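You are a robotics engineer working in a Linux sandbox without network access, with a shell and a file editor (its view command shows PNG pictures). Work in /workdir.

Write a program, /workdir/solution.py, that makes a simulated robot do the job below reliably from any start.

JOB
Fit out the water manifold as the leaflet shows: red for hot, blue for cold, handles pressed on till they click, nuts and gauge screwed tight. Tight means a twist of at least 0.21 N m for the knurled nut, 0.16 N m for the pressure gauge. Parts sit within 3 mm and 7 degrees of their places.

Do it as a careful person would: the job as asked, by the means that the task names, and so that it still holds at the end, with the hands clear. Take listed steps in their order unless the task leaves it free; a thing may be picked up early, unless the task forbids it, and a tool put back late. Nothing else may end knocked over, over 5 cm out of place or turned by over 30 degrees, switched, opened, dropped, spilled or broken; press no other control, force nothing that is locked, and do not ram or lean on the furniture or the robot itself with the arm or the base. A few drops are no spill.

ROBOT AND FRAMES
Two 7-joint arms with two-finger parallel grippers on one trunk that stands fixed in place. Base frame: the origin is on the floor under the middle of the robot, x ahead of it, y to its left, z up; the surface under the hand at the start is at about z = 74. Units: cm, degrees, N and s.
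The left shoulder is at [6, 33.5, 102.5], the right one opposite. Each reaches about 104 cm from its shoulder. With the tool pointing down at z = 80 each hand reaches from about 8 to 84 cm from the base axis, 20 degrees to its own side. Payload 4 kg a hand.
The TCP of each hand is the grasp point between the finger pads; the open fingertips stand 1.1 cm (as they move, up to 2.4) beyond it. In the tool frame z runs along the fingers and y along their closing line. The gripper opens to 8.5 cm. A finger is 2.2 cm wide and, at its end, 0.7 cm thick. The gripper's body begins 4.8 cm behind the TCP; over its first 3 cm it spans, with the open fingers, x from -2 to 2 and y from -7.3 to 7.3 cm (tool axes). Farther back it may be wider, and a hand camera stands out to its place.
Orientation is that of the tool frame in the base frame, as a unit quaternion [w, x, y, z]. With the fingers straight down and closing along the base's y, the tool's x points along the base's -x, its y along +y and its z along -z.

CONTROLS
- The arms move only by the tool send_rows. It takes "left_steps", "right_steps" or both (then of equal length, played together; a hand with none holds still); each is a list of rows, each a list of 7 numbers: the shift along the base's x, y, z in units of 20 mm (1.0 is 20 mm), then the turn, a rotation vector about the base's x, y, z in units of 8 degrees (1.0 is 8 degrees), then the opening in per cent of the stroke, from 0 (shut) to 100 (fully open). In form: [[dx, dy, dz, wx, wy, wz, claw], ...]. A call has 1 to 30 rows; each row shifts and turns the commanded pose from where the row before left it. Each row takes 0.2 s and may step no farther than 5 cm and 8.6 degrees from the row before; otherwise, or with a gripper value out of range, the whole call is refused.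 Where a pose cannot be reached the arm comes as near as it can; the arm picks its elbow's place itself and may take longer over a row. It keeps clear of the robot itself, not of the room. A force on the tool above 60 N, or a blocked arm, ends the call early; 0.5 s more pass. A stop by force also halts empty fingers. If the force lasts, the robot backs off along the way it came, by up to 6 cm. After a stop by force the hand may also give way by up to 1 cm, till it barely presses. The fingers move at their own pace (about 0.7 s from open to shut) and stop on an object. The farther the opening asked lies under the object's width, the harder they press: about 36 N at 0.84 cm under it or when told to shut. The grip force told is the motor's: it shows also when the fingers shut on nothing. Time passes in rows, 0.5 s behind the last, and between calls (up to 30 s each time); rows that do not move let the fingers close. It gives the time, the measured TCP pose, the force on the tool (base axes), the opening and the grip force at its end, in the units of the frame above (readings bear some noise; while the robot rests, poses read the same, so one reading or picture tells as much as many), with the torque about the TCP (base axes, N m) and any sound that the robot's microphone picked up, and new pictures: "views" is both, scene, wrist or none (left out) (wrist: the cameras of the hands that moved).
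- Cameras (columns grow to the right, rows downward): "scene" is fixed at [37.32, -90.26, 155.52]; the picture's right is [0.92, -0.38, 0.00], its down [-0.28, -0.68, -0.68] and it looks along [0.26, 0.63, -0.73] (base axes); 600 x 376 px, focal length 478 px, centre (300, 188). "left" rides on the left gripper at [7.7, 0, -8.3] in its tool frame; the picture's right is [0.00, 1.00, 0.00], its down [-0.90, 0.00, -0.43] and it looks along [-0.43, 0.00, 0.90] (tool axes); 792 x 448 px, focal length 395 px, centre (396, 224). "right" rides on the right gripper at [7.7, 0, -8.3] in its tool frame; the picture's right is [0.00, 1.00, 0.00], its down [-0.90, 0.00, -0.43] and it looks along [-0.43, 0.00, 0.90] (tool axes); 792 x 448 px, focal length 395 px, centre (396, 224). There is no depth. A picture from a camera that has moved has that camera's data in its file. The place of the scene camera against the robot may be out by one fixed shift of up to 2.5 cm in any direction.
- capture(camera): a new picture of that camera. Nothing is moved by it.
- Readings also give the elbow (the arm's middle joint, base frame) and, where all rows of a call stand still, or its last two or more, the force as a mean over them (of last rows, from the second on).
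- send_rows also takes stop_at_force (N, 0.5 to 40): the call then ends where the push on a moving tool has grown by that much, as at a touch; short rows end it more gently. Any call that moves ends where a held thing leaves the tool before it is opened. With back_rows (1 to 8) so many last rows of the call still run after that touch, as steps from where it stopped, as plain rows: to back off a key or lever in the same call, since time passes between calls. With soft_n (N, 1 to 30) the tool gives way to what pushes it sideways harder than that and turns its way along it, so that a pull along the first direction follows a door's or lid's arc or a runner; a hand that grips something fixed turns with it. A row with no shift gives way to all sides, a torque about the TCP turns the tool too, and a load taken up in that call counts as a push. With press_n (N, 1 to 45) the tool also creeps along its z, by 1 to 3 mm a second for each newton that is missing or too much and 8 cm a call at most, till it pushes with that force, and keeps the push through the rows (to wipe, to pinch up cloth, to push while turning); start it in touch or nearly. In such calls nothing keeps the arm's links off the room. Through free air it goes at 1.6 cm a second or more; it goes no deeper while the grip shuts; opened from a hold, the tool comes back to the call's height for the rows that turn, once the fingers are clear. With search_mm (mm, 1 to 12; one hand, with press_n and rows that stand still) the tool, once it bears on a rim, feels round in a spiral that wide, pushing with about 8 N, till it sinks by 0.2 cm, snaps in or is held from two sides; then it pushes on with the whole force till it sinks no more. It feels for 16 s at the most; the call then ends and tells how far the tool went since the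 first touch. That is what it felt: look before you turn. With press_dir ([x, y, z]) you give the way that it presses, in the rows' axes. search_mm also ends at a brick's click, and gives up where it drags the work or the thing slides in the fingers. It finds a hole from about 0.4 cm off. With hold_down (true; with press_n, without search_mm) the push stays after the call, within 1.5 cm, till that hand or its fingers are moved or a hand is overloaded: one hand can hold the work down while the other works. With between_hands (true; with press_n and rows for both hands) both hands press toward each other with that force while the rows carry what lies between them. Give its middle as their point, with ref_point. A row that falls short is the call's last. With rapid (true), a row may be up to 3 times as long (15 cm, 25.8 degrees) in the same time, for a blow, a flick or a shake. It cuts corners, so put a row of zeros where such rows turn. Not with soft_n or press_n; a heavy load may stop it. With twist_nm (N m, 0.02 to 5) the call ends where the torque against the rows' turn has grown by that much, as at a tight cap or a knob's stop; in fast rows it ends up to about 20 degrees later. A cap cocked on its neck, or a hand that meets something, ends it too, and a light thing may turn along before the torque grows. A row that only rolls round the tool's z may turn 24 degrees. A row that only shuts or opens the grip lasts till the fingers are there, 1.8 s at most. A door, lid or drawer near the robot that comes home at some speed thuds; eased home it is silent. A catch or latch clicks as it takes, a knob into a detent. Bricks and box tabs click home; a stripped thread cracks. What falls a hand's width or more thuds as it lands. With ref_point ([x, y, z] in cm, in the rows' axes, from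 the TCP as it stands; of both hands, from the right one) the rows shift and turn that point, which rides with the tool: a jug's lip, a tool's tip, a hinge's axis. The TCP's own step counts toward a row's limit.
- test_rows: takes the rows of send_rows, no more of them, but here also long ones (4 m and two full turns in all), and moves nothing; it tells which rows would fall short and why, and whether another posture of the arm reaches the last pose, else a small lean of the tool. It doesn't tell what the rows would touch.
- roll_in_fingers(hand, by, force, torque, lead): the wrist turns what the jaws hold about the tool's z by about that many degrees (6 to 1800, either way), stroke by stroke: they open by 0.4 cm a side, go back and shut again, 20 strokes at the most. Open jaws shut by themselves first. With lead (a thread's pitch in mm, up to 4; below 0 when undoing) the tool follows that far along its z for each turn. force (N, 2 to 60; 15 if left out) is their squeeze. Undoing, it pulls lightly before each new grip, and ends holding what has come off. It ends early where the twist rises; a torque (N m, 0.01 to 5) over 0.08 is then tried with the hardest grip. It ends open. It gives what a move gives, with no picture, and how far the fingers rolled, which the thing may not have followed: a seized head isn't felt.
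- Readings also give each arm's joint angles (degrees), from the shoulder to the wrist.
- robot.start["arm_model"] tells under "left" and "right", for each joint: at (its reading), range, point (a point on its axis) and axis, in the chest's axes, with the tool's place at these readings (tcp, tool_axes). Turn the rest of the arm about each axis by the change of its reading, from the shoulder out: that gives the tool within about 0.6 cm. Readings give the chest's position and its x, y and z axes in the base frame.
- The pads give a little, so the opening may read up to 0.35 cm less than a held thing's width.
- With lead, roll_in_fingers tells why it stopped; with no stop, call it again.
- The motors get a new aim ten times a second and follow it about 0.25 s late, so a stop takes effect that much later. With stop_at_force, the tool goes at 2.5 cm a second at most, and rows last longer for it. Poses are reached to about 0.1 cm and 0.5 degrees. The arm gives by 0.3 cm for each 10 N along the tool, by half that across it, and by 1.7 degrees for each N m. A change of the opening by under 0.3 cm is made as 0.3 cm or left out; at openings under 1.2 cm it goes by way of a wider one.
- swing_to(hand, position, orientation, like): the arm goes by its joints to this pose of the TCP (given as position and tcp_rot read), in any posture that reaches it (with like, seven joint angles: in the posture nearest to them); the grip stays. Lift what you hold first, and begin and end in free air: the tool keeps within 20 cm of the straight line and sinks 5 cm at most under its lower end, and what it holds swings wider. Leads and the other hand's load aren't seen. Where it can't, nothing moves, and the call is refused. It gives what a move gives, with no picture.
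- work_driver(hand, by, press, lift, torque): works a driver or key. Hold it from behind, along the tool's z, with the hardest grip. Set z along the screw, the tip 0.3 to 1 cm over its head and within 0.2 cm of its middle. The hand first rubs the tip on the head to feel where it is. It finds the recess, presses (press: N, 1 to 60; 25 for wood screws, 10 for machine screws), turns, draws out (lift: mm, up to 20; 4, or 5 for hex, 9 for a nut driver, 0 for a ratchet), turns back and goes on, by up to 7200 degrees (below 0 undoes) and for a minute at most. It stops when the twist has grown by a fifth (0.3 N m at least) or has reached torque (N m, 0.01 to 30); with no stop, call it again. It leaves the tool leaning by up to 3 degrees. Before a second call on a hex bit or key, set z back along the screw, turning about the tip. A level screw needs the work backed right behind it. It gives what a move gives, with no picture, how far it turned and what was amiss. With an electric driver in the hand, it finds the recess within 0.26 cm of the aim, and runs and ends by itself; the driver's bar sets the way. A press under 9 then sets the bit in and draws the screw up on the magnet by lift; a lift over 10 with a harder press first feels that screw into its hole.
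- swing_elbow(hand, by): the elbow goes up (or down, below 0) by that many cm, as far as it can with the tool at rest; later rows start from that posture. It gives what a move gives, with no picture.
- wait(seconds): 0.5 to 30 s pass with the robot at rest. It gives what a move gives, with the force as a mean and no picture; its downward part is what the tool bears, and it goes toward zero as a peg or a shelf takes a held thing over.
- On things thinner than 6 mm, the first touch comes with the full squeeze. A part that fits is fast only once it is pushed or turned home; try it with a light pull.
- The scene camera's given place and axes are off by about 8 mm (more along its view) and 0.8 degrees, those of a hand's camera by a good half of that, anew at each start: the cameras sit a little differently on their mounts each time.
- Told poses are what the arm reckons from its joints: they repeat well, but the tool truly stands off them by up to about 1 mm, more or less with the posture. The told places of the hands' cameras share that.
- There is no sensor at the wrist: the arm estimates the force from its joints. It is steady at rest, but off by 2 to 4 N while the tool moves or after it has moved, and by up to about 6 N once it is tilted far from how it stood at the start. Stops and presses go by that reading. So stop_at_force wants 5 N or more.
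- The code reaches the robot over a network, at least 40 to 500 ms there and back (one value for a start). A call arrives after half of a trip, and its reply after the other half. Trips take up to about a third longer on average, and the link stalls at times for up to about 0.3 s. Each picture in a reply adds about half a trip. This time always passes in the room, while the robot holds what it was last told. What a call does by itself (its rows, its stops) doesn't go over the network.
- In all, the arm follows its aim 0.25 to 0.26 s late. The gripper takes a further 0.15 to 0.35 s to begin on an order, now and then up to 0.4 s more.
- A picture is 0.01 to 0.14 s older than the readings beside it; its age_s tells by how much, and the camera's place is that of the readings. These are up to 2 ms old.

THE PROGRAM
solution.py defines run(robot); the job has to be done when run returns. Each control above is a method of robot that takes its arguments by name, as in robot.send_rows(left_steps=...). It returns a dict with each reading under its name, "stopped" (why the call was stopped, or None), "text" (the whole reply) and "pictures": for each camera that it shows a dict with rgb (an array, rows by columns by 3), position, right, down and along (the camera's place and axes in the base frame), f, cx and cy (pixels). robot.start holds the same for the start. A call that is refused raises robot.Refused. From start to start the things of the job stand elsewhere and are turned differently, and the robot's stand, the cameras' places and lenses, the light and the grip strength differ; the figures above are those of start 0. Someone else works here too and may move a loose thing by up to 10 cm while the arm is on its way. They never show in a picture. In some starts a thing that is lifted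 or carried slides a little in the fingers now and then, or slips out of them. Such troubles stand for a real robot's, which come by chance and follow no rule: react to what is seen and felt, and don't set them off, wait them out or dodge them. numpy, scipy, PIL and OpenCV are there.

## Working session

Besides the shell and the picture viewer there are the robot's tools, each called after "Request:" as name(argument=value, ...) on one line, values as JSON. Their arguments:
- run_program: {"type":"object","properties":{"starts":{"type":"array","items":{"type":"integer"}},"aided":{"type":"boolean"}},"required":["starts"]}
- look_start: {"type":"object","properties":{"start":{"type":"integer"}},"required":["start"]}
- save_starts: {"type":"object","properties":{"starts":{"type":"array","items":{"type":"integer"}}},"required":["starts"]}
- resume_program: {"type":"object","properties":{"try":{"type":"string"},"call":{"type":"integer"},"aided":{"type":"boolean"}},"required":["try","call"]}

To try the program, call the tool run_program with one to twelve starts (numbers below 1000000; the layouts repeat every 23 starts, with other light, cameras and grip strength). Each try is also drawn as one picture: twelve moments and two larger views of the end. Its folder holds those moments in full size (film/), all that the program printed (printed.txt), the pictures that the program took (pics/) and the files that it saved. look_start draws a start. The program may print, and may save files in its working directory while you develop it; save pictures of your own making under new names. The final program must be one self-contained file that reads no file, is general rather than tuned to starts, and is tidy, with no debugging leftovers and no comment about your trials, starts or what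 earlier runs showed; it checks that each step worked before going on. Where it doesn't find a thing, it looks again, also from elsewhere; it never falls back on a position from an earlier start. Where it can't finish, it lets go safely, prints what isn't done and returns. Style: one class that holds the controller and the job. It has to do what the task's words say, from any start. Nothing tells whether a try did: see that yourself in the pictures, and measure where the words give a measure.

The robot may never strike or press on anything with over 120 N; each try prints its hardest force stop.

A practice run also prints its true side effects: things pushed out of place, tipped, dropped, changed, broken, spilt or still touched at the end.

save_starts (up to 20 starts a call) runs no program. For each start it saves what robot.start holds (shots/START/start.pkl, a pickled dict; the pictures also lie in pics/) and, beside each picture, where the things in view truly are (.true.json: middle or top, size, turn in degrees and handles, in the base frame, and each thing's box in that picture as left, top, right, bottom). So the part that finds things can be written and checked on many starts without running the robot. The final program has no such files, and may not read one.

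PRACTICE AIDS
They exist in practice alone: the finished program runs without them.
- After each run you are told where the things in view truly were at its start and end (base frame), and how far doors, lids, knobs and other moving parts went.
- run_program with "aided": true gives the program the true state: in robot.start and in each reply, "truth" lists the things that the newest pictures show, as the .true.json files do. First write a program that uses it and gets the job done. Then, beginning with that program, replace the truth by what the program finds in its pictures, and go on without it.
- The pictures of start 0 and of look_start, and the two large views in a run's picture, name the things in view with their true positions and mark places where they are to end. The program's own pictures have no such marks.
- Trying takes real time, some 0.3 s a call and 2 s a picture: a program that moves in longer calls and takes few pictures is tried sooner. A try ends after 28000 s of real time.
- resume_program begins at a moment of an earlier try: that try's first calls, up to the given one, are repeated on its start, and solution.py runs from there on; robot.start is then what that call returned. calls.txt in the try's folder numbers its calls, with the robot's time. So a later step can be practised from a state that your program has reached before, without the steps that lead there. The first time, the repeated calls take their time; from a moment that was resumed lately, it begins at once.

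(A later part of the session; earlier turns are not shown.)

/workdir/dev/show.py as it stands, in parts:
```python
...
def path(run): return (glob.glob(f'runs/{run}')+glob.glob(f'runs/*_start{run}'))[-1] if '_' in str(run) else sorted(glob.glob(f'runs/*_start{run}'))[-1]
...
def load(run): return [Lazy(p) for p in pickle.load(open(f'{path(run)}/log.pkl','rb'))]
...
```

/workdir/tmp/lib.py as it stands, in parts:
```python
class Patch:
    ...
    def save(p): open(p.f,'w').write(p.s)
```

View /workdir/dev/look042_0.png

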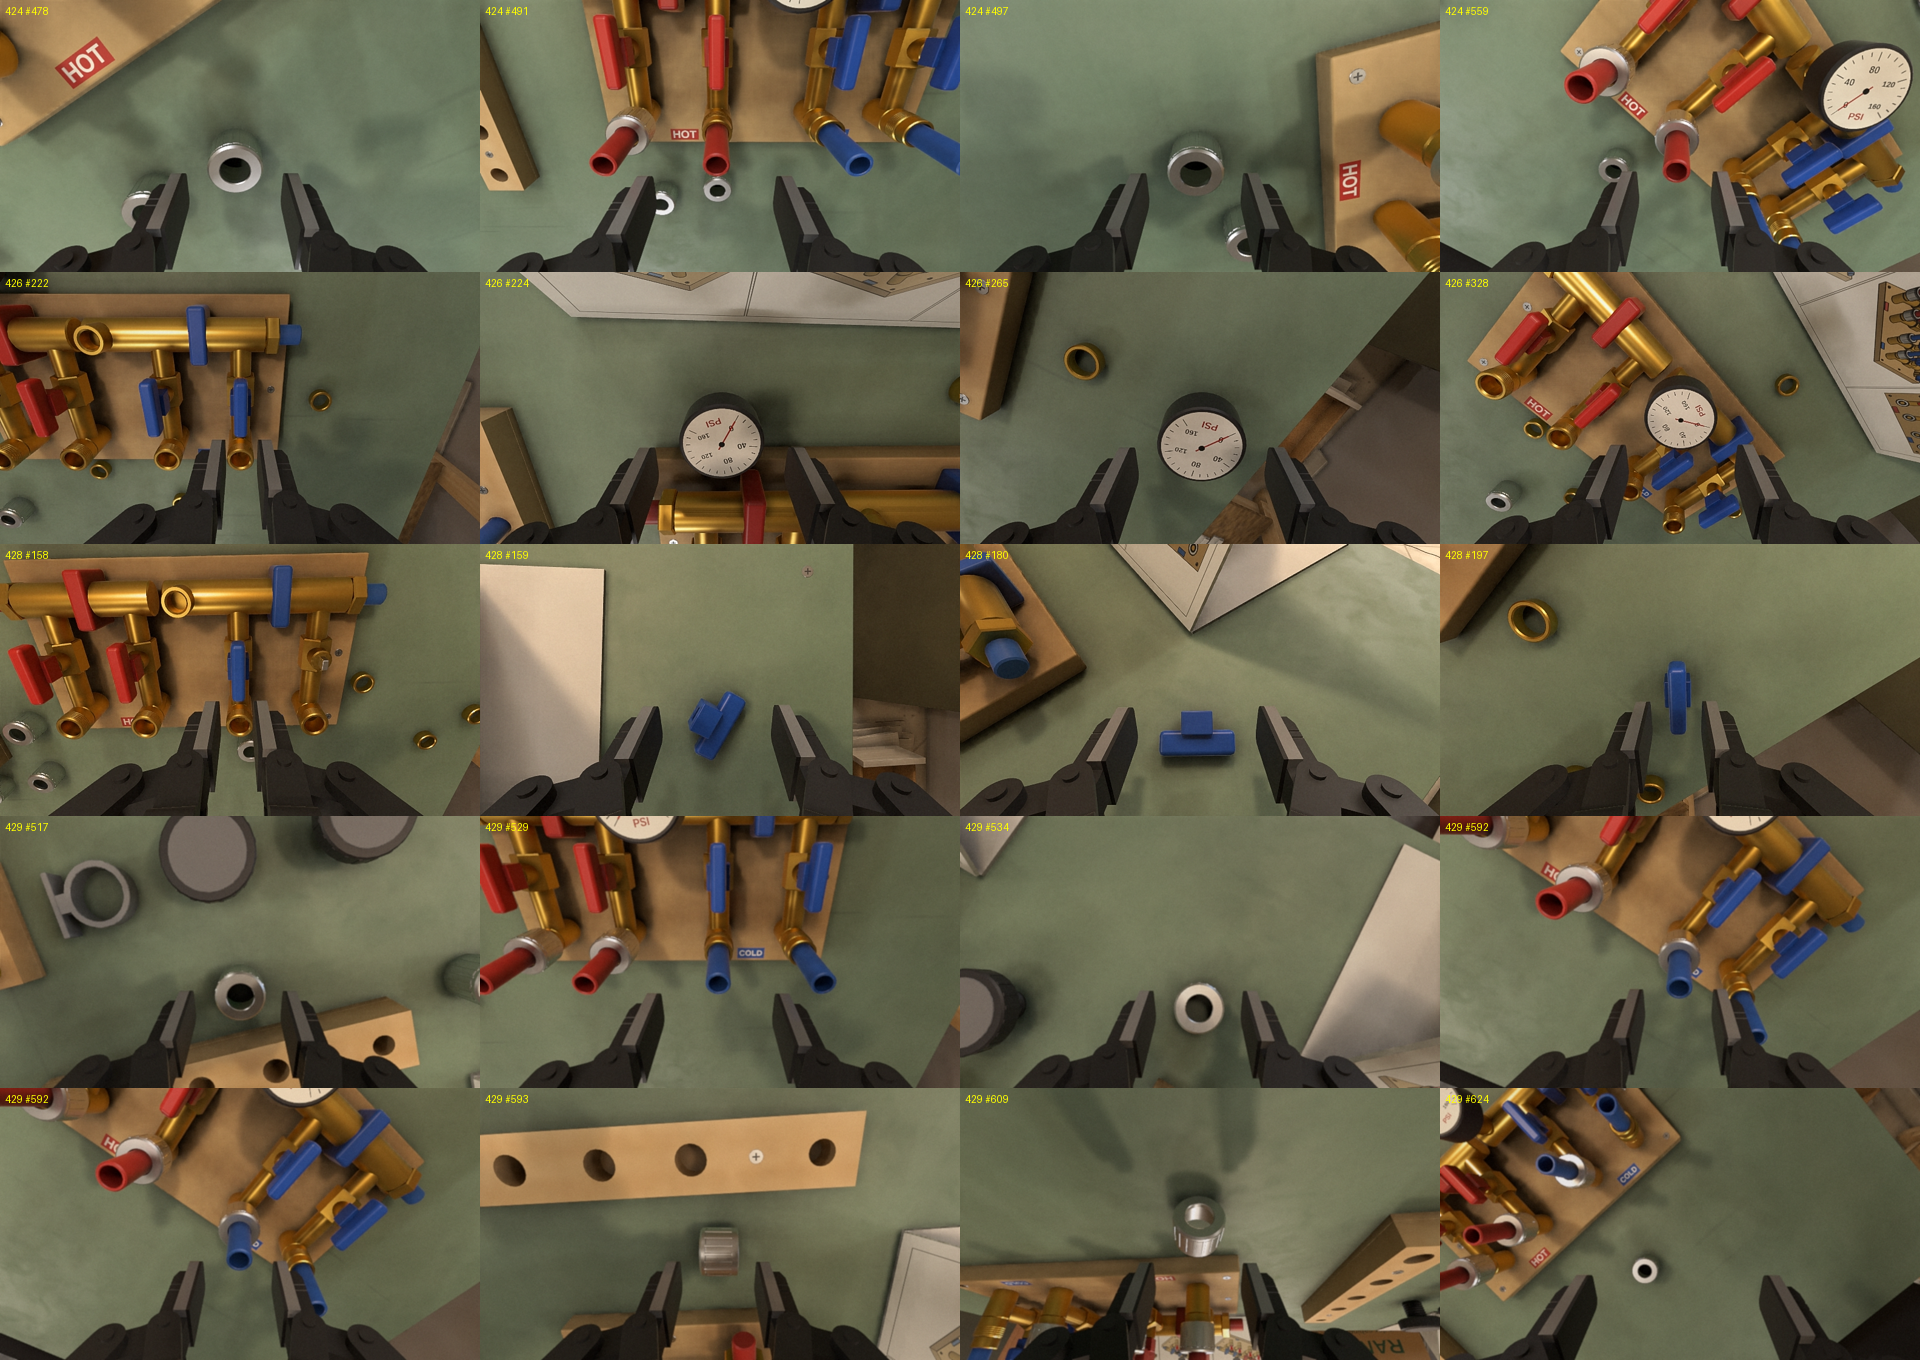

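View /workdir/dev/look042_1.png

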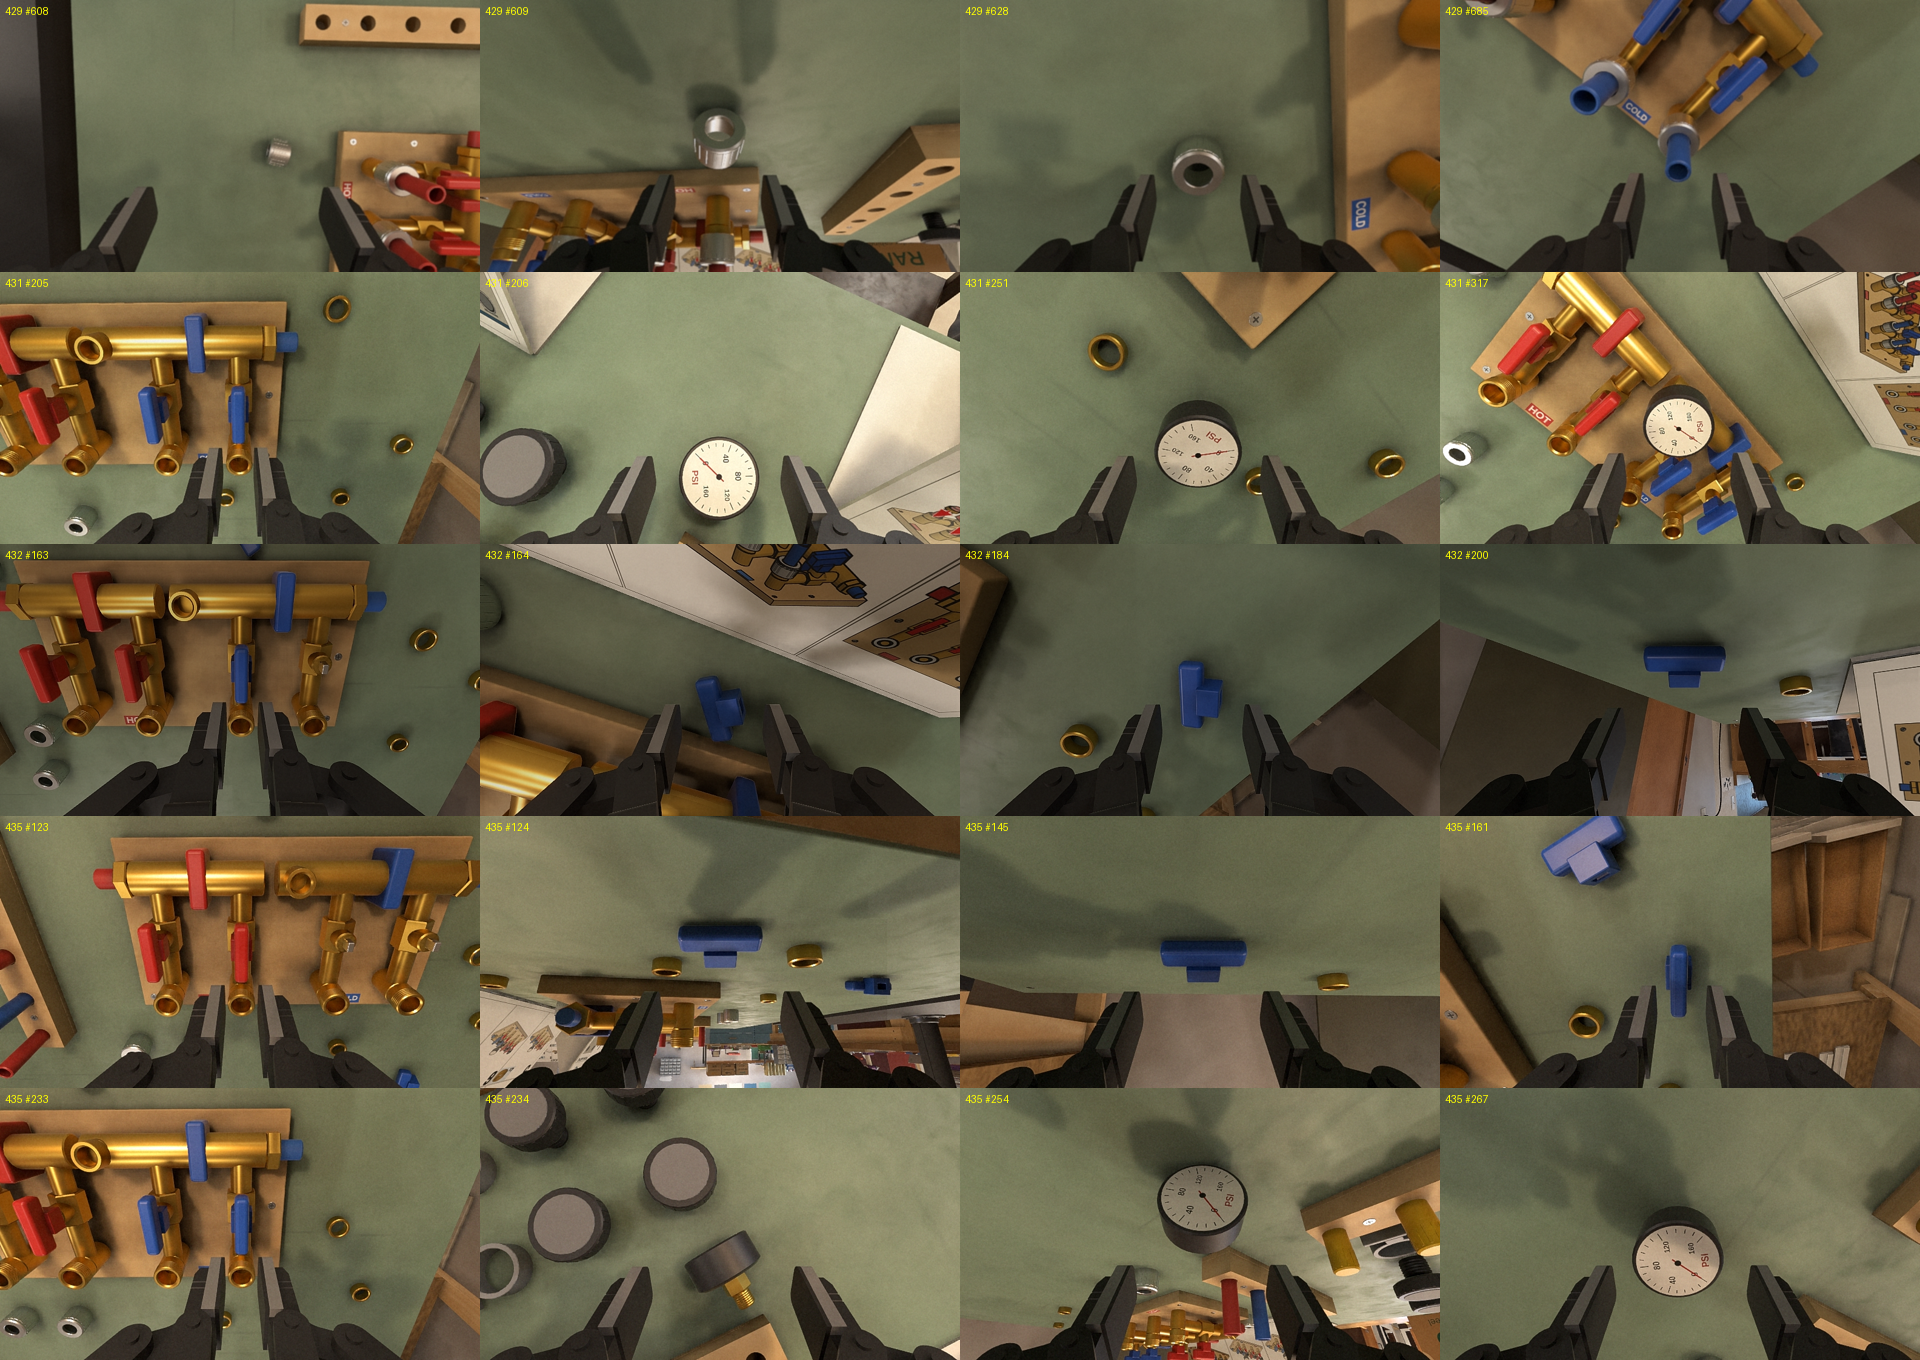

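```bash
cd /workdir; sed -n 1290,1743p solution.py
```

```text
                    options.append((strain + rank / 25 + abs(counted - hold.pose[1]) / 200,
                                    (spot + offset, counted, pitch), posed(part, centre=spot + part.centre)))
        return (option for option in sorted(options, key=lambda option: option[0])
                if self.clear(room, SQUEEZES[0], option[1], (hold.width, hold.width + 1.2)))

    @staticmethod
    def swings(hold):
        """The pitches that turn a held part upright, or so far that it topples, or from upside down to its side."""
        if hold.lean is None:
            return []
        if lean(hold.part) < 115:
            return [hold.lean / 2 if hold.part.kind == "ferrule" else hold.lean]
        sides = (90, -90) if hold.part.kind != "handle" else (103, -103, 135, -135) if hold.width > 2 else ()
        return [wrap(hold.lean + side) for side in sides if abs(side) < lean(hold.part) - 10]

    def plan(self, part, stage, site=None, away=None):
        """A move for a part, or None.

        "fit" it on a site, "stand" it up, "lay" it where it can be stood up, "free" it from a nook, or
        "shift" it to where it stays easy to take, and away from another part.
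        """
        room = self.room(self.all_but(part))
        later = self.outlook(part) if stage == "shift" else self.room(self.all_but(part, *self.mates(site)))
        spots = [] if stage == "fit" else self.free_spots(room, part.centre, (site or part).centre)
        spots = [spot for spot in spots if away is None or np.linalg.norm(spot - away.centre) > 13]

        def serves(then):
            if stage in ("shift", "free"):
                return any(hold.cost < 1.5 for hold in self.holds(then, later))
            if topples(then):
                return True
            holds = [hold for hold in self.holds(then, room) if hold.cost < 5]
            if lean(then) < 10:
                return any(self.way_onto(site, hold, later) for hold in holds[:12])
            return any(any(self.ways_down(hold, swing, spots, room)) for hold in holds for swing in self.swings(hold))

        def way(hold):
            if stage == "fit":
                return self.way_onto(site, hold, later)
            swings = [0] if stage != "stand" else [] if part.kind == "pipe" else self.swings(hold)
            ways = (found for swing in swings for found in self.ways_down(hold, swing, spots, room))
            ways = islice(ways, 300) if stage == "lay" else islice(ways, 0, 90, 5)
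            return next(((cost, pose) for _, (cost, pose, then) in zip(patience, ways) if serves(then)), None)

        anyhow, patience = stage in ("lay", "shift"), iter(range(600))
        holds = self.pinches(part, room) if stage == "free" else self.holds(part, room, anyhow)
        tries = ((hold, way(hold)) for hold in holds[:None if stage in ("fit", "stand") else 12])
        options = list(islice((option for option in tries if option[1]), 4 if stage == "fit" else 2))
        if not options:
            return None
        hold, (cost, pose) = min(options, key=lambda option: option[0].cost + option[1][0])
        return Record(stage=stage, part=part, hold=hold, pose=pose, cost=hold.cost + cost)

    def plan_clearing(self, part):
        """A move that takes a neighbour out of a part's way, or None."""
        def best_cost(*gone):
            holds = self.holds(part, self.room(self.all_but(part, *gone)), anyhow=True)
            return holds[0].cost if holds else np.inf

        near = [other for other in self.loose if other is not part and np.linalg.norm(other.centre - part.centre) < 12
                and (other.kind != "pipe" or lean(other) > 10)]
        near.sort(key=lambda other: np.linalg.norm(other.centre - part.centre))
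        now = best_cost()
        for group in [[other] for other in near] + [near]:
            if best_cost(*group) < now - 0.5:
                for other in group:
                    if plan := self.plan(other, "shift", away=part):
                        return plan
        return None

    def plan_drag(self, part):
        """A move that slides a part toward the board's front edge, or None.

        The shut fingers, or one of the open ones, go down behind the part or else press on it.
        """
        room, crowded, frame = self.room(self.all_but(part)), self.room(self.all_but()), self.manifold.axes
        points = (corners(part) - self.manifold.centre) @ frame
        (_, _, floor), (rear, _, top) = points.min(0), points.max(0)
        x, y, _ = points[points[:, 2] > top - 0.3].mean(0)
        wanted = x + (2.6 if x > -0.5 else 6.5)
        stances = [(x + shift, top + 0.15, 0.0, 3 + 3 * abs(shift)) for shift in np.arange(-1.2, 0.9, 0.2)]
        stances += [(rear + gap, max(floor + 0.3, top - 1.2), gap - 0.5, gap / 2) for gap in (0.75, 1.1, 1.5, 1.9)]
        options = []
        for (start, height, idle, cost), aside, angle, skew, width in product(
                stances, np.arange(-1.2, 1.3, 0.15), range(0, 360, 90), (0, -15, 15), (0.0, 8.0)):
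            yaw = azimuth(frame[:, 0]) + angle + skew
            finger = np.array([0, width and width / 2 + 0.35, tip_length(width)])
            place = placed(self.manifold, np.array([start, y + aside, height])) - tool_axes(yaw, 0) @ finger
            yaw, strain = posture(place, yaw, 0)
            if strain < np.inf and self.clear(crowded, BARELY, (place, yaw, 0), (width,)):
                length = max(takewhile(
                    lambda way: self.clear(room, BARELY, (place - way * frame[:, 0], yaw, 0), (width,)),
                    np.arange(0, wanted + idle, 0.5)), default=0)
                if length - idle > 0.9:
                    cost += strain + 3 * abs(aside) + abs(skew) / 10 + width / 8 + 3 * (angle % 180 == 0)
                    cost += self.distrust(part, yaw, 0) + idle - length
                    options.append(Record(stage="drag", part=part, pose=(place, yaw, 0.0), opening=width, cost=cost,
                                          pressed=height > top, shift=-length * frame[:, 0]))
        return min(options, key=lambda option: option.cost, default=None)

    def plan_rescue(self):
        """A move that saves a part from being hemmed in by those that are fitted before it, or None."""
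        for part in self.loose:
            later = self.outlook(part)
            if part.kind == "pipe" or any(hold.cost < 5 for hold in self.holds(part, later)):
                continue
            now, then = (self.holds(part, room, anyhow=True) for room in (self.room(self.fitted), later))
            if now and (not then or then[0].cost > now[0].cost + 2):
                if plan := self.plan(part, "shift") or self.plan_clearing(part):
                    return plan
        return None

    def next_plan(self, site):
        """The easiest move toward fitting any part that belongs on a site, or None."""
        parts = [part for part in self.loose if (part.kind, part.colour) == (site.kind, site.colour)]
        parts = [part for part in parts if np.linalg.norm(part.centre - site.centre) < 2] or parts
        best = None
        for stage, detour in (("fit", 0), ("stand", 12), ("lay", 24)):
            for part in parts:
                plan = self.plan(part, stage, site) if best is None or best.cost > detour else None
                if plan and (best is None or plan.cost + detour < best.cost):
                    best = posed(plan, cost=plan.cost + detour)
        nested = [part for part in parts if widened(self.board, 2.0)[cell_of(part.centre)]]
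        makeshifts = chain((self.plan(part, "free", site) for part in nested), map(self.plan_clearing, parts),
                           map(self.plan_drag, nested))
        return best or next(filter(None, makeshifts), None)

    # ---------------------------------------------------------------- handling

    def in_hand(self):
        """The held part in the base frame."""
        return posed(self.held, centre=self.tcp + self.axes @ self.held.centre, axes=self.axes @ self.held.axes)

    def pose_for(self, centre, yaw, pitch):
        """The tool pose that brings the held part's middle to a point."""
        return centre - tool_axes(yaw, pitch) @ self.held.centre, yaw, pitch

    def pick(self, plan):
        """Takes a part, after a last look at it. Returns whether it is in the hand."""
        hold = plan.hold
        _, yaw, pitch = hold.pose
        retry = any(np.linalg.norm(centre - plan.part.centre) < 0.6 for centre, _ in self.misses)
        self.travel(hold.pose, hold.opening, views="wrist")
        self.misses.append((plan.part.centre, hold.pose))
        part = self.refit(hold.part, [self.view()])
        unsure = part.score < LIKELY - 0.05 or np.linalg.norm(part.centre - hold.part.centre) > 0.6
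        if unsure and not retry:
            return False
        if unsure or pitch > 20:
            part = hold.part
        if part.kind == "handle" or 6 < lean(part) < 174:
            yaw += azimuth((part.axes @ hold.part.axes.T)[:, 0])
        (aim, _, _), _ = self.carried(hold, yaw, pitch, part.centre)
        self.move([(np.r_[aim[:2], self.tcp[2]], yaw, pitch)])
        if self.lower((aim + 0.3 * UP, yaw, pitch), 10, stride=0.5):
            return False
        self.settle_at((aim, yaw, pitch))
        place, axes = self.tcp, self.axes
        self.set_opening(0)
        least, most = (0.7, hold.opening) if hold.skew else (hold.width - 0.45, hold.width + 0.35)
        if self.reading["stopped"] or not least < self.width < most:
            self.set_opening(hold.opening)
            return False
        centre = (part.centre - place) @ axes
        centre[1] -= (aim - place) @ axes[:, 1]
        self.held = posed(part, centre=centre, axes=axes.T @ part.axes, width=self.width)
        self.loose = [other for other in self.loose if other is not plan.part]
        self.misses.pop()
        return True

    def drag(self, plan):
        """Slides a part along with a fingertip."""
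        start, yaw, pitch = plan.pose
        self.travel(plan.pose, plan.opening)
        self.misses.append((plan.part.centre, plan.pose))
        if not self.lower((start + 0.4 * UP, yaw, pitch), 8, stride=0.5):
            self.lower((start - 0.6 * plan.pressed * UP, yaw, pitch), 5, stride=0.12)
            push = {"press_n": 6, "press_dir": [0, 0, -1]} if plan.pressed else {}
            self.play(self.rows_along([(self.tcp + plan.shift, yaw, pitch)], 0.4), stop_at_force=15, **push)
        self.rise_to(self.tcp[2] + 2)

    def release(self, play):
        part = self.in_hand()
        self.held = None
        self.set_opening(part.width + play)
        return part

    def set_down(self, pose, tries=3):
        """Sets the held part down on the table, elsewhere if something has come to lie there."""
        self.travel(pose)
        place, yaw, pitch = pose
        axes = tool_axes(yaw, pitch)
        place = place + UP * (TABLE - corners(posed(self.held, centre=place + axes @ self.held.centre,
                                                    axes=axes @ self.held.axes))[:, 2].min())
        if not self.lower((place + 0.5 * UP, yaw, pitch), 8, stride=0.5):
            self.lower((place - 0.15 * UP, yaw, pitch), 6, stride=0.12)
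        if self.tcp[2] > place[2] + 0.6 and tries > 1:
            self.clutter = self.clutter | self.under([self.in_hand()], 1.5)
            self.rise_to(self.tcp[2] + CLUTTER_TOP)
            self.put_back(tries - 1)
        else:
            self.loose.append(posed(resting(self.release(1.2), TABLE), level=True))

    def put_back(self, tries=3):
        """Sets the held part down on a bare place nearby, to take it afresh; with less pitch if need be."""
        room = self.room(self.all_but())
        hold = Record(part=self.in_hand(), pose=(self.tcp + 0.2 * UP, self.yaw, self.pitch), width=self.width)
        spots = self.free_spots(room, self.tcp, self.tcp)
        way = next((way for share in (0.0, 0.2, 0.5, 1.0)
                    for way in self.ways_down(hold, -share * self.pitch, spots, room)), None)
        if way is None:
            raise RuntimeError("there is no place to set it down")
        self.set_down(way[1], tries)

    def put_on(self, site, pose):
        """Brings the held part onto its place and pushes it home; returns whether it went there."""
        kind = PARTS[site.kind]
        seat, yaw, pitch = self.pose_for(site.centre, *pose[1:])
        self.travel(pose)
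        self.heard = ""
        for _ in range(2):
            self.settle_at((seat + UP * (kind.entry + 0.7), yaw, pitch))
            self.lower((seat - 0.1 * UP, yaw, pitch), 7, stride=0.25)
            if site.kind == "handle":
                self.press(35, **({"search_mm": 4} if self.tcp[2] > seat[2] + kind.leeway else {}))
                for _ in range(2):
                    if "snap" not in self.heard:
                        self.press(45)
                if "snap" in self.heard:
                    return True
            else:
                if self.tcp[2] > seat[2] + 0.25:
                    self.press(10, search_mm=5)
                if self.tcp[2] > seat[2] + 0.3:
                    self.lower((np.r_[self.tcp[:2], seat[2] - 0.1], yaw, pitch), 9)
                if self.tcp[2] < seat[2] + kind.leeway:
                    return True
            self.rise_to(seat[2] + kind.entry + 0.7)
        return False

    def stroke(self, site, play, longest):
        """The least pitch, and the yaws from first to last, of a good stroke that screws a part in."""
        room, middle = self.room(self.all_but(*self.mates(site))), 180 + azimuth(site.centre - SHOULDER)
        best = (0.0, [])
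        for pitch in (0, -3, -6, -10, -15, -20):
            run, runs = [], [[]]
            for yaw in middle + np.arange(105, -106, -15):
                place, width, _ = self.grip_on(site, yaw, pitch)
                pose = (place, yaw, pitch)
                free = posture(*pose)[1] < np.inf and self.clear(room, BARELY, pose, (width + play,))
                run = (run + [yaw])[-longest:] if free else []
                runs.append(run)
            run = max(runs, key=lambda run: (len(run), -abs(np.mean(run or 0) - middle - 30)))
            if len(run) > len(best[1]) + 2 * (len(best[1]) > 3):
                best = (pitch, run)
        return best if len(best[1]) > 2 else (0.0, [middle + 45, middle + 30, middle + 15])

    def screw(self, site):
        """Screws a nut or the gauge in, stroke by stroke, and tightens it; returns whether it is tight."""
        kind = PARTS[site.kind]
        width, turned = self.grip_on(site, 0.0, 0.0)[1], 0.0
        (pitch, yaws), (last_pitch, last_yaws) = self.stroke(site, 0.5, 15), self.stroke(site, width / 2, 3)

        def at(yaw, pitch, ahead=0.0):
            depth = min(kind.screw, THREAD_PITCH * (turned + ahead) / 360)
            return self.grip_on(posed(site, centre=site.centre - UP * depth), yaw, pitch)[0], yaw, pitch

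        def regrip(yaw, pitch):
            self.set_opening(width + 0.6)
            shares = np.linspace(0, 1, int(abs(yaw - self.yaw) / 30) + 2)
            self.move([at(self.yaw + share * (yaw - self.yaw), self.pitch + share * (pitch - self.pitch))
                       for share in shares], stride=1.0)
            self.settle_at(at(yaw, pitch), 0.08)
            self.set_opening(width - 0.3)
            if abs(self.width - width) > 0.35:
                raise RuntimeError(f"the {site.kind} is not between the fingers")

        def tighten(torque):
            regrip(last_yaws[0], last_pitch)
            self.reading = self.robot.roll_in_fingers(hand="right", by=30, force=40, torque=torque)
            return "torque" in str(self.reading["stopped"])

        if np.linalg.norm(self.tcp - site.centre) > 4:
            self.travel(at(yaws[0], pitch), width + 1.0)
            self.lower(at(yaws[0], pitch), 8, stride=0.5)
        full, stops, tight = 360 * kind.screw / THREAD_PITCH, 0, False
        while not tight and turned < 2 * full and stops < 8:
            regrip(yaws[0], pitch)
            path = [at(yaw, pitch, yaws[0] - yaw) for yaw in yaws[1:]]
            stopped = self.play(self.rows_along(path, sweep=8.5), twist_nm=0.35)
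            turned += yaws[0] - self.yaw
            stops += bool(stopped)
            if (stopped or turned > full) and (turned > 0.7 * full or stops > 4):
                tight = any(tighten(torque) for torque in kind.twists)
        self.set_opening(width + 0.6)
        return tight

    # ---------------------------------------------------------------- the job

    def sites(self):
        """What goes where, in the leaflet's order."""
        def site(kind, colour, x, y):
            return Record(kind=kind, colour=colour, axes=self.manifold.axes,
                          centre=placed(self.manifold, np.array([x, y, PARTS[kind].seat])))

        sides = [("red" if y * self.hot_side > 0 else "blue", y) for y in BRANCHES]
        return ([site("handle", colour, STEM_X, y) for colour, y in sides] + [site("gauge", "plain", PORT_X, 0)]
                + [site("pipe", colour, 0, y) for colour, y in sides]
                + [site("ferrule", "brass", 0, y) for y in BRANCHES] + [site("nut", "plain", 0, y) for y in BRANCHES])

    def evidence(self, part, view):
        """How clearly a picture shows a part on its place: a nut by its steel top, a ferrule by hiding its pipe."""
        if part.kind == "nut":
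            points, colours = placed(part, circle(1.3, 1.2)), COLOURS["plain"]
        elif part.kind == "ferrule":
            facing = turn("z", azimuth(self.camera(view)[0] - part.centre))
            points = part.centre + surface_points([(0.8, 0.8, -0.3, 0.3, -0.3, 0.3)], 0.1) @ facing.T
            colours = COLOURS["plain"] + COLOURS["brass"]
        else:
            return self.overlap(part, view)
        return np.isin(self.sample(self.colours(view), self.project(view, points)), colours).mean()

    def in_place(self, site):
        """Checks by a picture from close above that a part is on a site."""
        above = site.centre + 8.5 * UP
        if np.linalg.norm((self.tcp - above)[:2]) > 4:
            self.travel((above, 180.0, 0.0), 6.0)
        self.rise_to(above[2] - 2)
        return self.evidence(site, self.look([(above, self.yaw, 0.0)])) > 0.4

    def finish(self, site):
        """Screws a part that has been put on tight, if it has a thread; returns whether it is then seen in place."""
        screw = PARTS[site.kind].screw
        part = posed(site, centre=site.centre - UP * screw, tight=not screw)
        for _ in range(3):
            self.fitted.append(part)
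            try:
                part.tight = part.tight or self.screw(site)
            except self.troubles as trouble:
                self.recover(trouble)
            self.fitted.pop()
            if not self.in_place(part):
                return False
            if part.tight:
                break
        self.fitted.append(part)
        return True

    def carry_out(self, plan, site=None):
        """Makes a planned move, and finds the part again if that goes wrong; returns whether the part is now fitted."""
        lost_at = None
        try:
            if plan.stage == "drag":
                self.drag(plan)
                lost_at = plan.part.centre + plan.shift
            elif not self.pick(plan):
                lost_at = plan.part.centre
            elif plan.stage != "fit":
                self.set_down(plan.pose)
                if plan.hold.skew or lean(plan.part) > (10 if plan.part.kind in ("ferrule", "nut") else 115):
                    self.check_laid(self.loose.pop())
            elif not self.put_on(site, plan.pose):
                self.put_back()
                lost_at = self.loose.pop().centre
            else:
                self.release(0.7)
        except self.troubles as trouble:
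            lost_at = self.tcp
            self.recover(trouble)
            if plan.stage == "fit" and site.kind in ("ferrule", "nut") and self.in_place(site):
                lost_at = None
        if plan.stage == "fit" and lost_at is None:
            if self.finish(site):
                return True
            lost_at = site.centre
        if lost_at is not None:
            self.look_around(lost_at)
        return False

    def recover(self, trouble=None):
        """Gets the hand free and empty after a move that did not get through."""
        if self.held is None or self.width < 0.5:
            self.held = None
            self.set_opening(min(self.width + 0.6, 8.5))
        with suppress(*self.troubles):
            self.rise_to(self.tcp[2] + 6)
            if str(trouble) == "out of reach":
                self.take_easy_posture()
        for let_go in (self.put_back, self.put_back, self.let_down):
            with suppress(*self.troubles):
                if self.held:
                    let_go()

    def let_down(self):
        """Lowers the held part straight down till it touches, and leaves it there."""
        self.lower((np.r_[self.tcp[:2], TABLE], self.yaw, self.pitch), 6)
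        self.release(1.2)
        self.rise_to(self.tcp[2] + 6)

    def install(self, site):
        """Fits the part that belongs on a site; returns whether it is fitted."""
        searches = [SURE, LIKELY]
        for _ in range(12):
            try:
                plan = self.next_plan(site)
                if plan is None:
                    if not searches:
                        break
                    self.look_everywhere(searches.pop(0))
                elif self.carry_out(plan, site):
                    return True
            except self.troubles as trouble:
                self.recover(trouble)
        return False

    def install_all(self, kind):
        """Fits the parts of one kind, coming back to any that another may have been in the way of."""
        underneath = {"ferrule": 1, "nut": 2}.get(kind, 0)
        sites = [site for site in self.open_sites if site.kind == kind]
        for site in sites + sites[:-1]:
            if len(self.mates(site)) == underneath and self.install(site):
                self.open_sites = [other for other in self.open_sites if other is not site]

    def do_job(self):
        self.study_scene()
        for _ in range(6):
            plan = self.plan_rescue()
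            if plan is None:
                break
            with suppress(*self.troubles):
                self.carry_out(plan)
        for kind in list(PARTS) * 2:
            self.install_all(kind)

    def withdraw(self):
        """Takes the open hand clear, high above the work."""
        self.travel(looking_down(placed(self.manifold, np.array([0.0, 0.0, 40.0])), 180.0), 8.5)

    def run(self):
        try:
            self.do_job()
            self.withdraw()
        except self.troubles as trouble:
            print(f"Stopped: {trouble}")
            self.recover()
        for site in self.open_sites:
            print(f"Not done: the {site.colour} {site.kind} at {site.centre.round(1)}")
        for part in self.fitted:
            if not part.tight:
                print(f"Not tight: the {part.kind} at {part.centre.round(1)}")


def run(robot):
    ManifoldFitter(robot).run()
```

```bash
cd /workdir; python3 - <<'E'
import glob, json, os
import numpy as np
groups=[(424,478,497),(426,222,265),(428,158,197),(429,517,534),(429,592,628),(431,205,251),(432,163,200),(435,123,161),(435,233,267)]
for s,a,b in groups:
    d=f'runs/042_start{s}'
    print(s)
    for f in sorted(glob.glob(d+'/pics/*_right.json')):
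        n=int(os.path.basename(f).split('_')[0])
        if a<=n<=b:
            j=json.load(open(f))
            print('   ',n,np.round(j['position'],1),np.round(j['along'],2))
print(json.load(open(f)).keys())
E
```

```text
424
    478 [ 57.7 -23.2  88.1] [-0.37  0.22 -0.9 ]
    491 [ 70.  -19.3  98. ] [-0.43 -0.   -0.9 ]
    492 [ 57.9 -27.  104. ] [-0.07  0.07 -0.99]
    494 [ 52.7 -20.1 104. ] [-0.09 -0.02 -1.  ]
    495 [ 53.4 -11.8 104. ] [-0.02 -0.09 -1.  ]
    497 [53.1 -5.4 87.9] [-0.11 -0.42 -0.9 ]
426
    222 [ 70.8 -34.3  98.1] [-0.43 -0.   -0.9 ]
    224 [ 81.  -13.9  90.9] [-0.37  0.   -0.93]
    259 [ 58.7 -58.7 104. ] [-0.02  0.09 -1.  ]
    262 [ 58.3 -50.2 103.9] [-0.09  0.03 -1.  ]
    263 [ 63.6 -43.6 104. ] [-0.07 -0.06 -1.  ]
    265 [ 67.8 -47.3  89.8] [-0.37 -0.22 -0.9 ]
428
    158 [ 71.  -27.6  98. ] [-0.43  0.   -0.9 ]
    159 [ 91.6 -49.   90.3] [-0.03  0.   -1.  ]
    174 [ 72.3 -54.5 104. ] [-0.03  0.1  -0.99]
    177 [ 70.9 -46.  104. ] [-0.09  0.01 -1.  ]
    178 [ 75.4 -38.8 103.9] [-0.06 -0.07 -1.  ]
    180 [ 71.7 -50.4  89.5] [ 0.29  0.37 -0.88]
    197 [ 66.8 -43.4  88.2] [-0.28 -0.33 -0.9 ]
429
    517 [65.7 18.6 90.1] [-0.04 -0.16 -0.99]
    529 [ 65.3 -22.6  98. ] [-0.43 -0.   -0.9 ]
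    530 [ 65.1  -9.7 104. ] [-0.08  0.05 -1.  ]
    531 [ 58.6  -4.2 104. ] [-0.08 -0.05 -1.  ]
    532 [ 57.3   4.2 104. ] [ 0.  -0.1 -1. ]
    534 [81.6 11.4 91.1] [ 0.1   0.06 -0.99]
429
    592 [ 63.7 -17.9  97.5] [-0.34 -0.27 -0.9 ]
    593 [67.2  9.6 89.5] [-0.02 -0.37 -0.93]
    604 [ 50.  -15.5 104.1] [-0.08  0.04 -1.  ]
    607 [ 43.3 -10.3 104. ] [-0.08 -0.05 -1.  ]
    608 [ 41.6  -1.9 104. ] [ 0.  -0.1 -1. ]
    609 [34.2 -4.9 83.6] [ 0.84 -0.1  -0.54]
    624 [ 48.2 -28.2 103.9] [-0.07  0.07 -1.  ]
    626 [ 43.  -21.7 104.1] [-0.09 -0.03 -1.  ]
    627 [ 43.3 -13.1 104. ] [-0.02 -0.09 -1.  ]
    628 [ 47.2 -12.3  87.9] [-0.1  -0.42 -0.9 ]
431
    205 [ 76.  -29.4  98. ] [-0.43 -0.   -0.9 ]
    206 [84.5 10.5 93.6] [ 0.2   0.11 -0.97]
    246 [ 52.9 -43.1 104. ] [-0.04  0.09 -1.  ]
    247 [ 50.  -34.9 104. ] [-0.09  0.   -1.  ]
    249 [ 53.3 -27.  104. ] [-0.05 -0.08 -1.  ]
    251 [ 58.4 -29.6  89.8] [-0.3  -0.31 -0.9 ]
432
    163 [ 71.2 -17.8  98.1] [-0.43 -0.   -0.9 ]
    164 [ 80.1 -15.7  88.7] [-0.28 -0.11 -0.95]
    179 [ 71.3 -48.5 104. ] [-0.04  0.09 -1.  ]
    181 [ 69.1 -40.4 104.1] [-0.09  0.01 -1.  ]
    182 [ 72.8 -32.7 103.9] [-0.05 -0.08 -1.  ]
    184 [ 78.1 -35.8  87.5] [-0.34 -0.27 -0.9 ]
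    200 [ 61.5 -33.8  79.7] [ 0.82 -0.47 -0.33]
435
    123 [70.8 -9.2 98. ] [-0.43 -0.   -0.9 ]
    124 [ 58.9 -53.1  79.9] [-0.19  0.92 -0.33]
    139 [ 67.  -47.3 104.1] [-0.04  0.08 -1.  ]
    141 [ 64.8 -39.2 104. ] [-0.1   0.01 -1.  ]
    143 [ 68.6 -31.5 103.9] [-0.06 -0.08 -1.  ]
    145 [ 38.6 -20.   79. ] [ 0.05 -0.94 -0.34]
    161 [ 69.8 -43.1  88.3] [-0.42  0.07 -0.9 ]
435
    233 [ 70.8 -24.1  98. ] [-0.43 -0.   -0.9 ]
    234 [73.3 21.3 94. ] [ 0.05  0.1  -0.99]
    248 [ 47.1  15.2 104. ] [-0.1  0.  -1. ]
    251 [ 38.7  17.1 104. ] [-0.05 -0.09 -0.99]
    252 [ 33.7  23.9 104. ] [ 0.04 -0.08 -1.  ]
    254 [31.5 29.  85.1] [ 0.59 -0.61 -0.53]
    267 [32.7 22.5 89.9] [ 0.21 -0.37 -0.9 ]
dict_keys(['position', 'right', 'down', 'along', 'f', 'cx', 'cy', 'age_s'])
```

```bash
cd /workdir; for s in 424 426 429 431 435; do echo == $s; awk '{print $4, $5, $6, $7, $8, $9}' runs/042_start$s/calls.txt | sort | uniq -c; done; python3 - <<'E'
from PIL import Image, ImageDraw
import glob
sets=[(424,[492,494,495,491]),(429,[530,531,532,529]),(426,[259,262,263,224]),(431,[246,247,249,206]),(435,[139,141,143,124]),(435,[248,251,252,234])]
W,H=480,272
sheet=Image.new('RGB',(W*4,H*len(sets)))
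for r,(s,ns) in enumerate(sets):
    for c,n in enumerate(ns):
        f=glob.glob(f'runs/042_start{s}/pics/{n:03d}_right.*g')[0]
        im=Image.open(f).convert('RGB').resize((W,H))
        ImageDraw.Draw(im).text((5,5),f'{s} #{n}',fill=(255,255,0))
        sheet.paste(im,(c*W,r*H))
sheet.save('dev/look042_2.png')
E
grep -n "def play" -A32 solution.py; grep -n "def check_laid" -A22 solution.py
```

```text
== 424
      5 roll_in_fingers     
    597 send_rows     
     15 swing_elbow     
      2 swing_to     
== 426
      5 roll_in_fingers     
    642 send_rows     
     11 swing_elbow     
      2 swing_to     
== 429
      6 roll_in_fingers     
    601 send_rows     
     17 swing_elbow     
      2 swing_to     
== 431
      6 roll_in_fingers     
    624 send_rows     
     12 swing_elbow     
      2 swing_to     
== 435
      8 roll_in_fingers     
    614 send_rows     
     17 swing_elbow     
      2 swing_to     
377:    def play(self, rows, views="none", **options):
378-        """Sends rows; returns why they were stopped, or None."""
379-        for first in range(0, len(rows), 30):
380-            self.reading = self.robot.send_rows(right_steps=rows[first:first + 30],
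381-                                                views=views if first + 30 >= len(rows) else "none", **options)
382-            self.heard += str(self.reading.get("heard", ""))
383-            if self.held and ("left the tool" in str(self.reading["stopped"]) or self.width < 0.4):
384-                self.held = None
385-                raise RuntimeError("the part slipped out of the fingers")
386-            if any("out of reach" in key for key in self.reading):
387-                return "out of reach"
388-            if self.reading["stopped"]:
389-                return self.reading["stopped"]
390-        return None
391-
392-    def move(self, path, stride=4.5, **options):
393-        """A move through free air; raises if it doesn't get through."""
394-        stopped = self.play(self.rows_along(path, stride), **options)
395-        if stopped:
396-            raise RuntimeError(stopped)
397-
398-    def settle_at(self, pose, tolerance=0.05):
399-        """Comes to rest exactly at a pose nearby."""
400-        for _ in range(3):
401-            stopped = self.play(self.rows_along([pose], 2.5) + self.still(2))
402-            if stopped:
403-                raise RuntimeError(stopped)
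404-            if np.linalg.norm(self.tcp - pose[0]) < tolerance:
405-                break
406-
407-    def lower(self, pose, force, stride=0.3):
408-        """Goes down to a pose; returns whether it touched something on the way."""
409-        stopped = self.play(self.rows_along([pose], stride), stop_at_force=force)
1086:    def check_laid(self, laid):
1087-        """Looks how a part has come to lie; where it was just set down, a doubtful find will do.
1088-
1089-        A nut on its side looks alike from both ends, so it is taken to point the way that it was laid.
1090-        """
1091-        def same(part):
1092-            alike = (part.kind, part.colour) == (laid.kind, laid.colour)
1093-            return alike and np.linalg.norm(part.centre - laid.centre) < 5
1094-
1095-        doubts = self.look_around(laid.centre)
1096-        if not any(map(same, self.loose)):
1097-            self.loose += [part for part in doubts if same(part) and part.score > LIKELY][:1]
1098-        for part in filter(same, self.loose):
1099-            if part.kind == "nut" and 45 < lean(part) < 135 and part.axes[:, 2] @ laid.axes[:, 2] < -0.7:
1100-                part.axes = part.axes @ turn("x", 180)
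1101-
1102-    def clear_up(self, doubts, least=SURE):
1103-        """Looks closer at doubtful finds while a part of their colour is missing."""
1104-        for _ in range(6):
1105-            missing = self.missing()
1106-            colours = {colour for _, colour in missing} | ({"brass"} if missing["gauge", "plain"] else set())
1107-            doubts = [part for part in doubts if part.colour in colours]
1108-            if not doubts:
```

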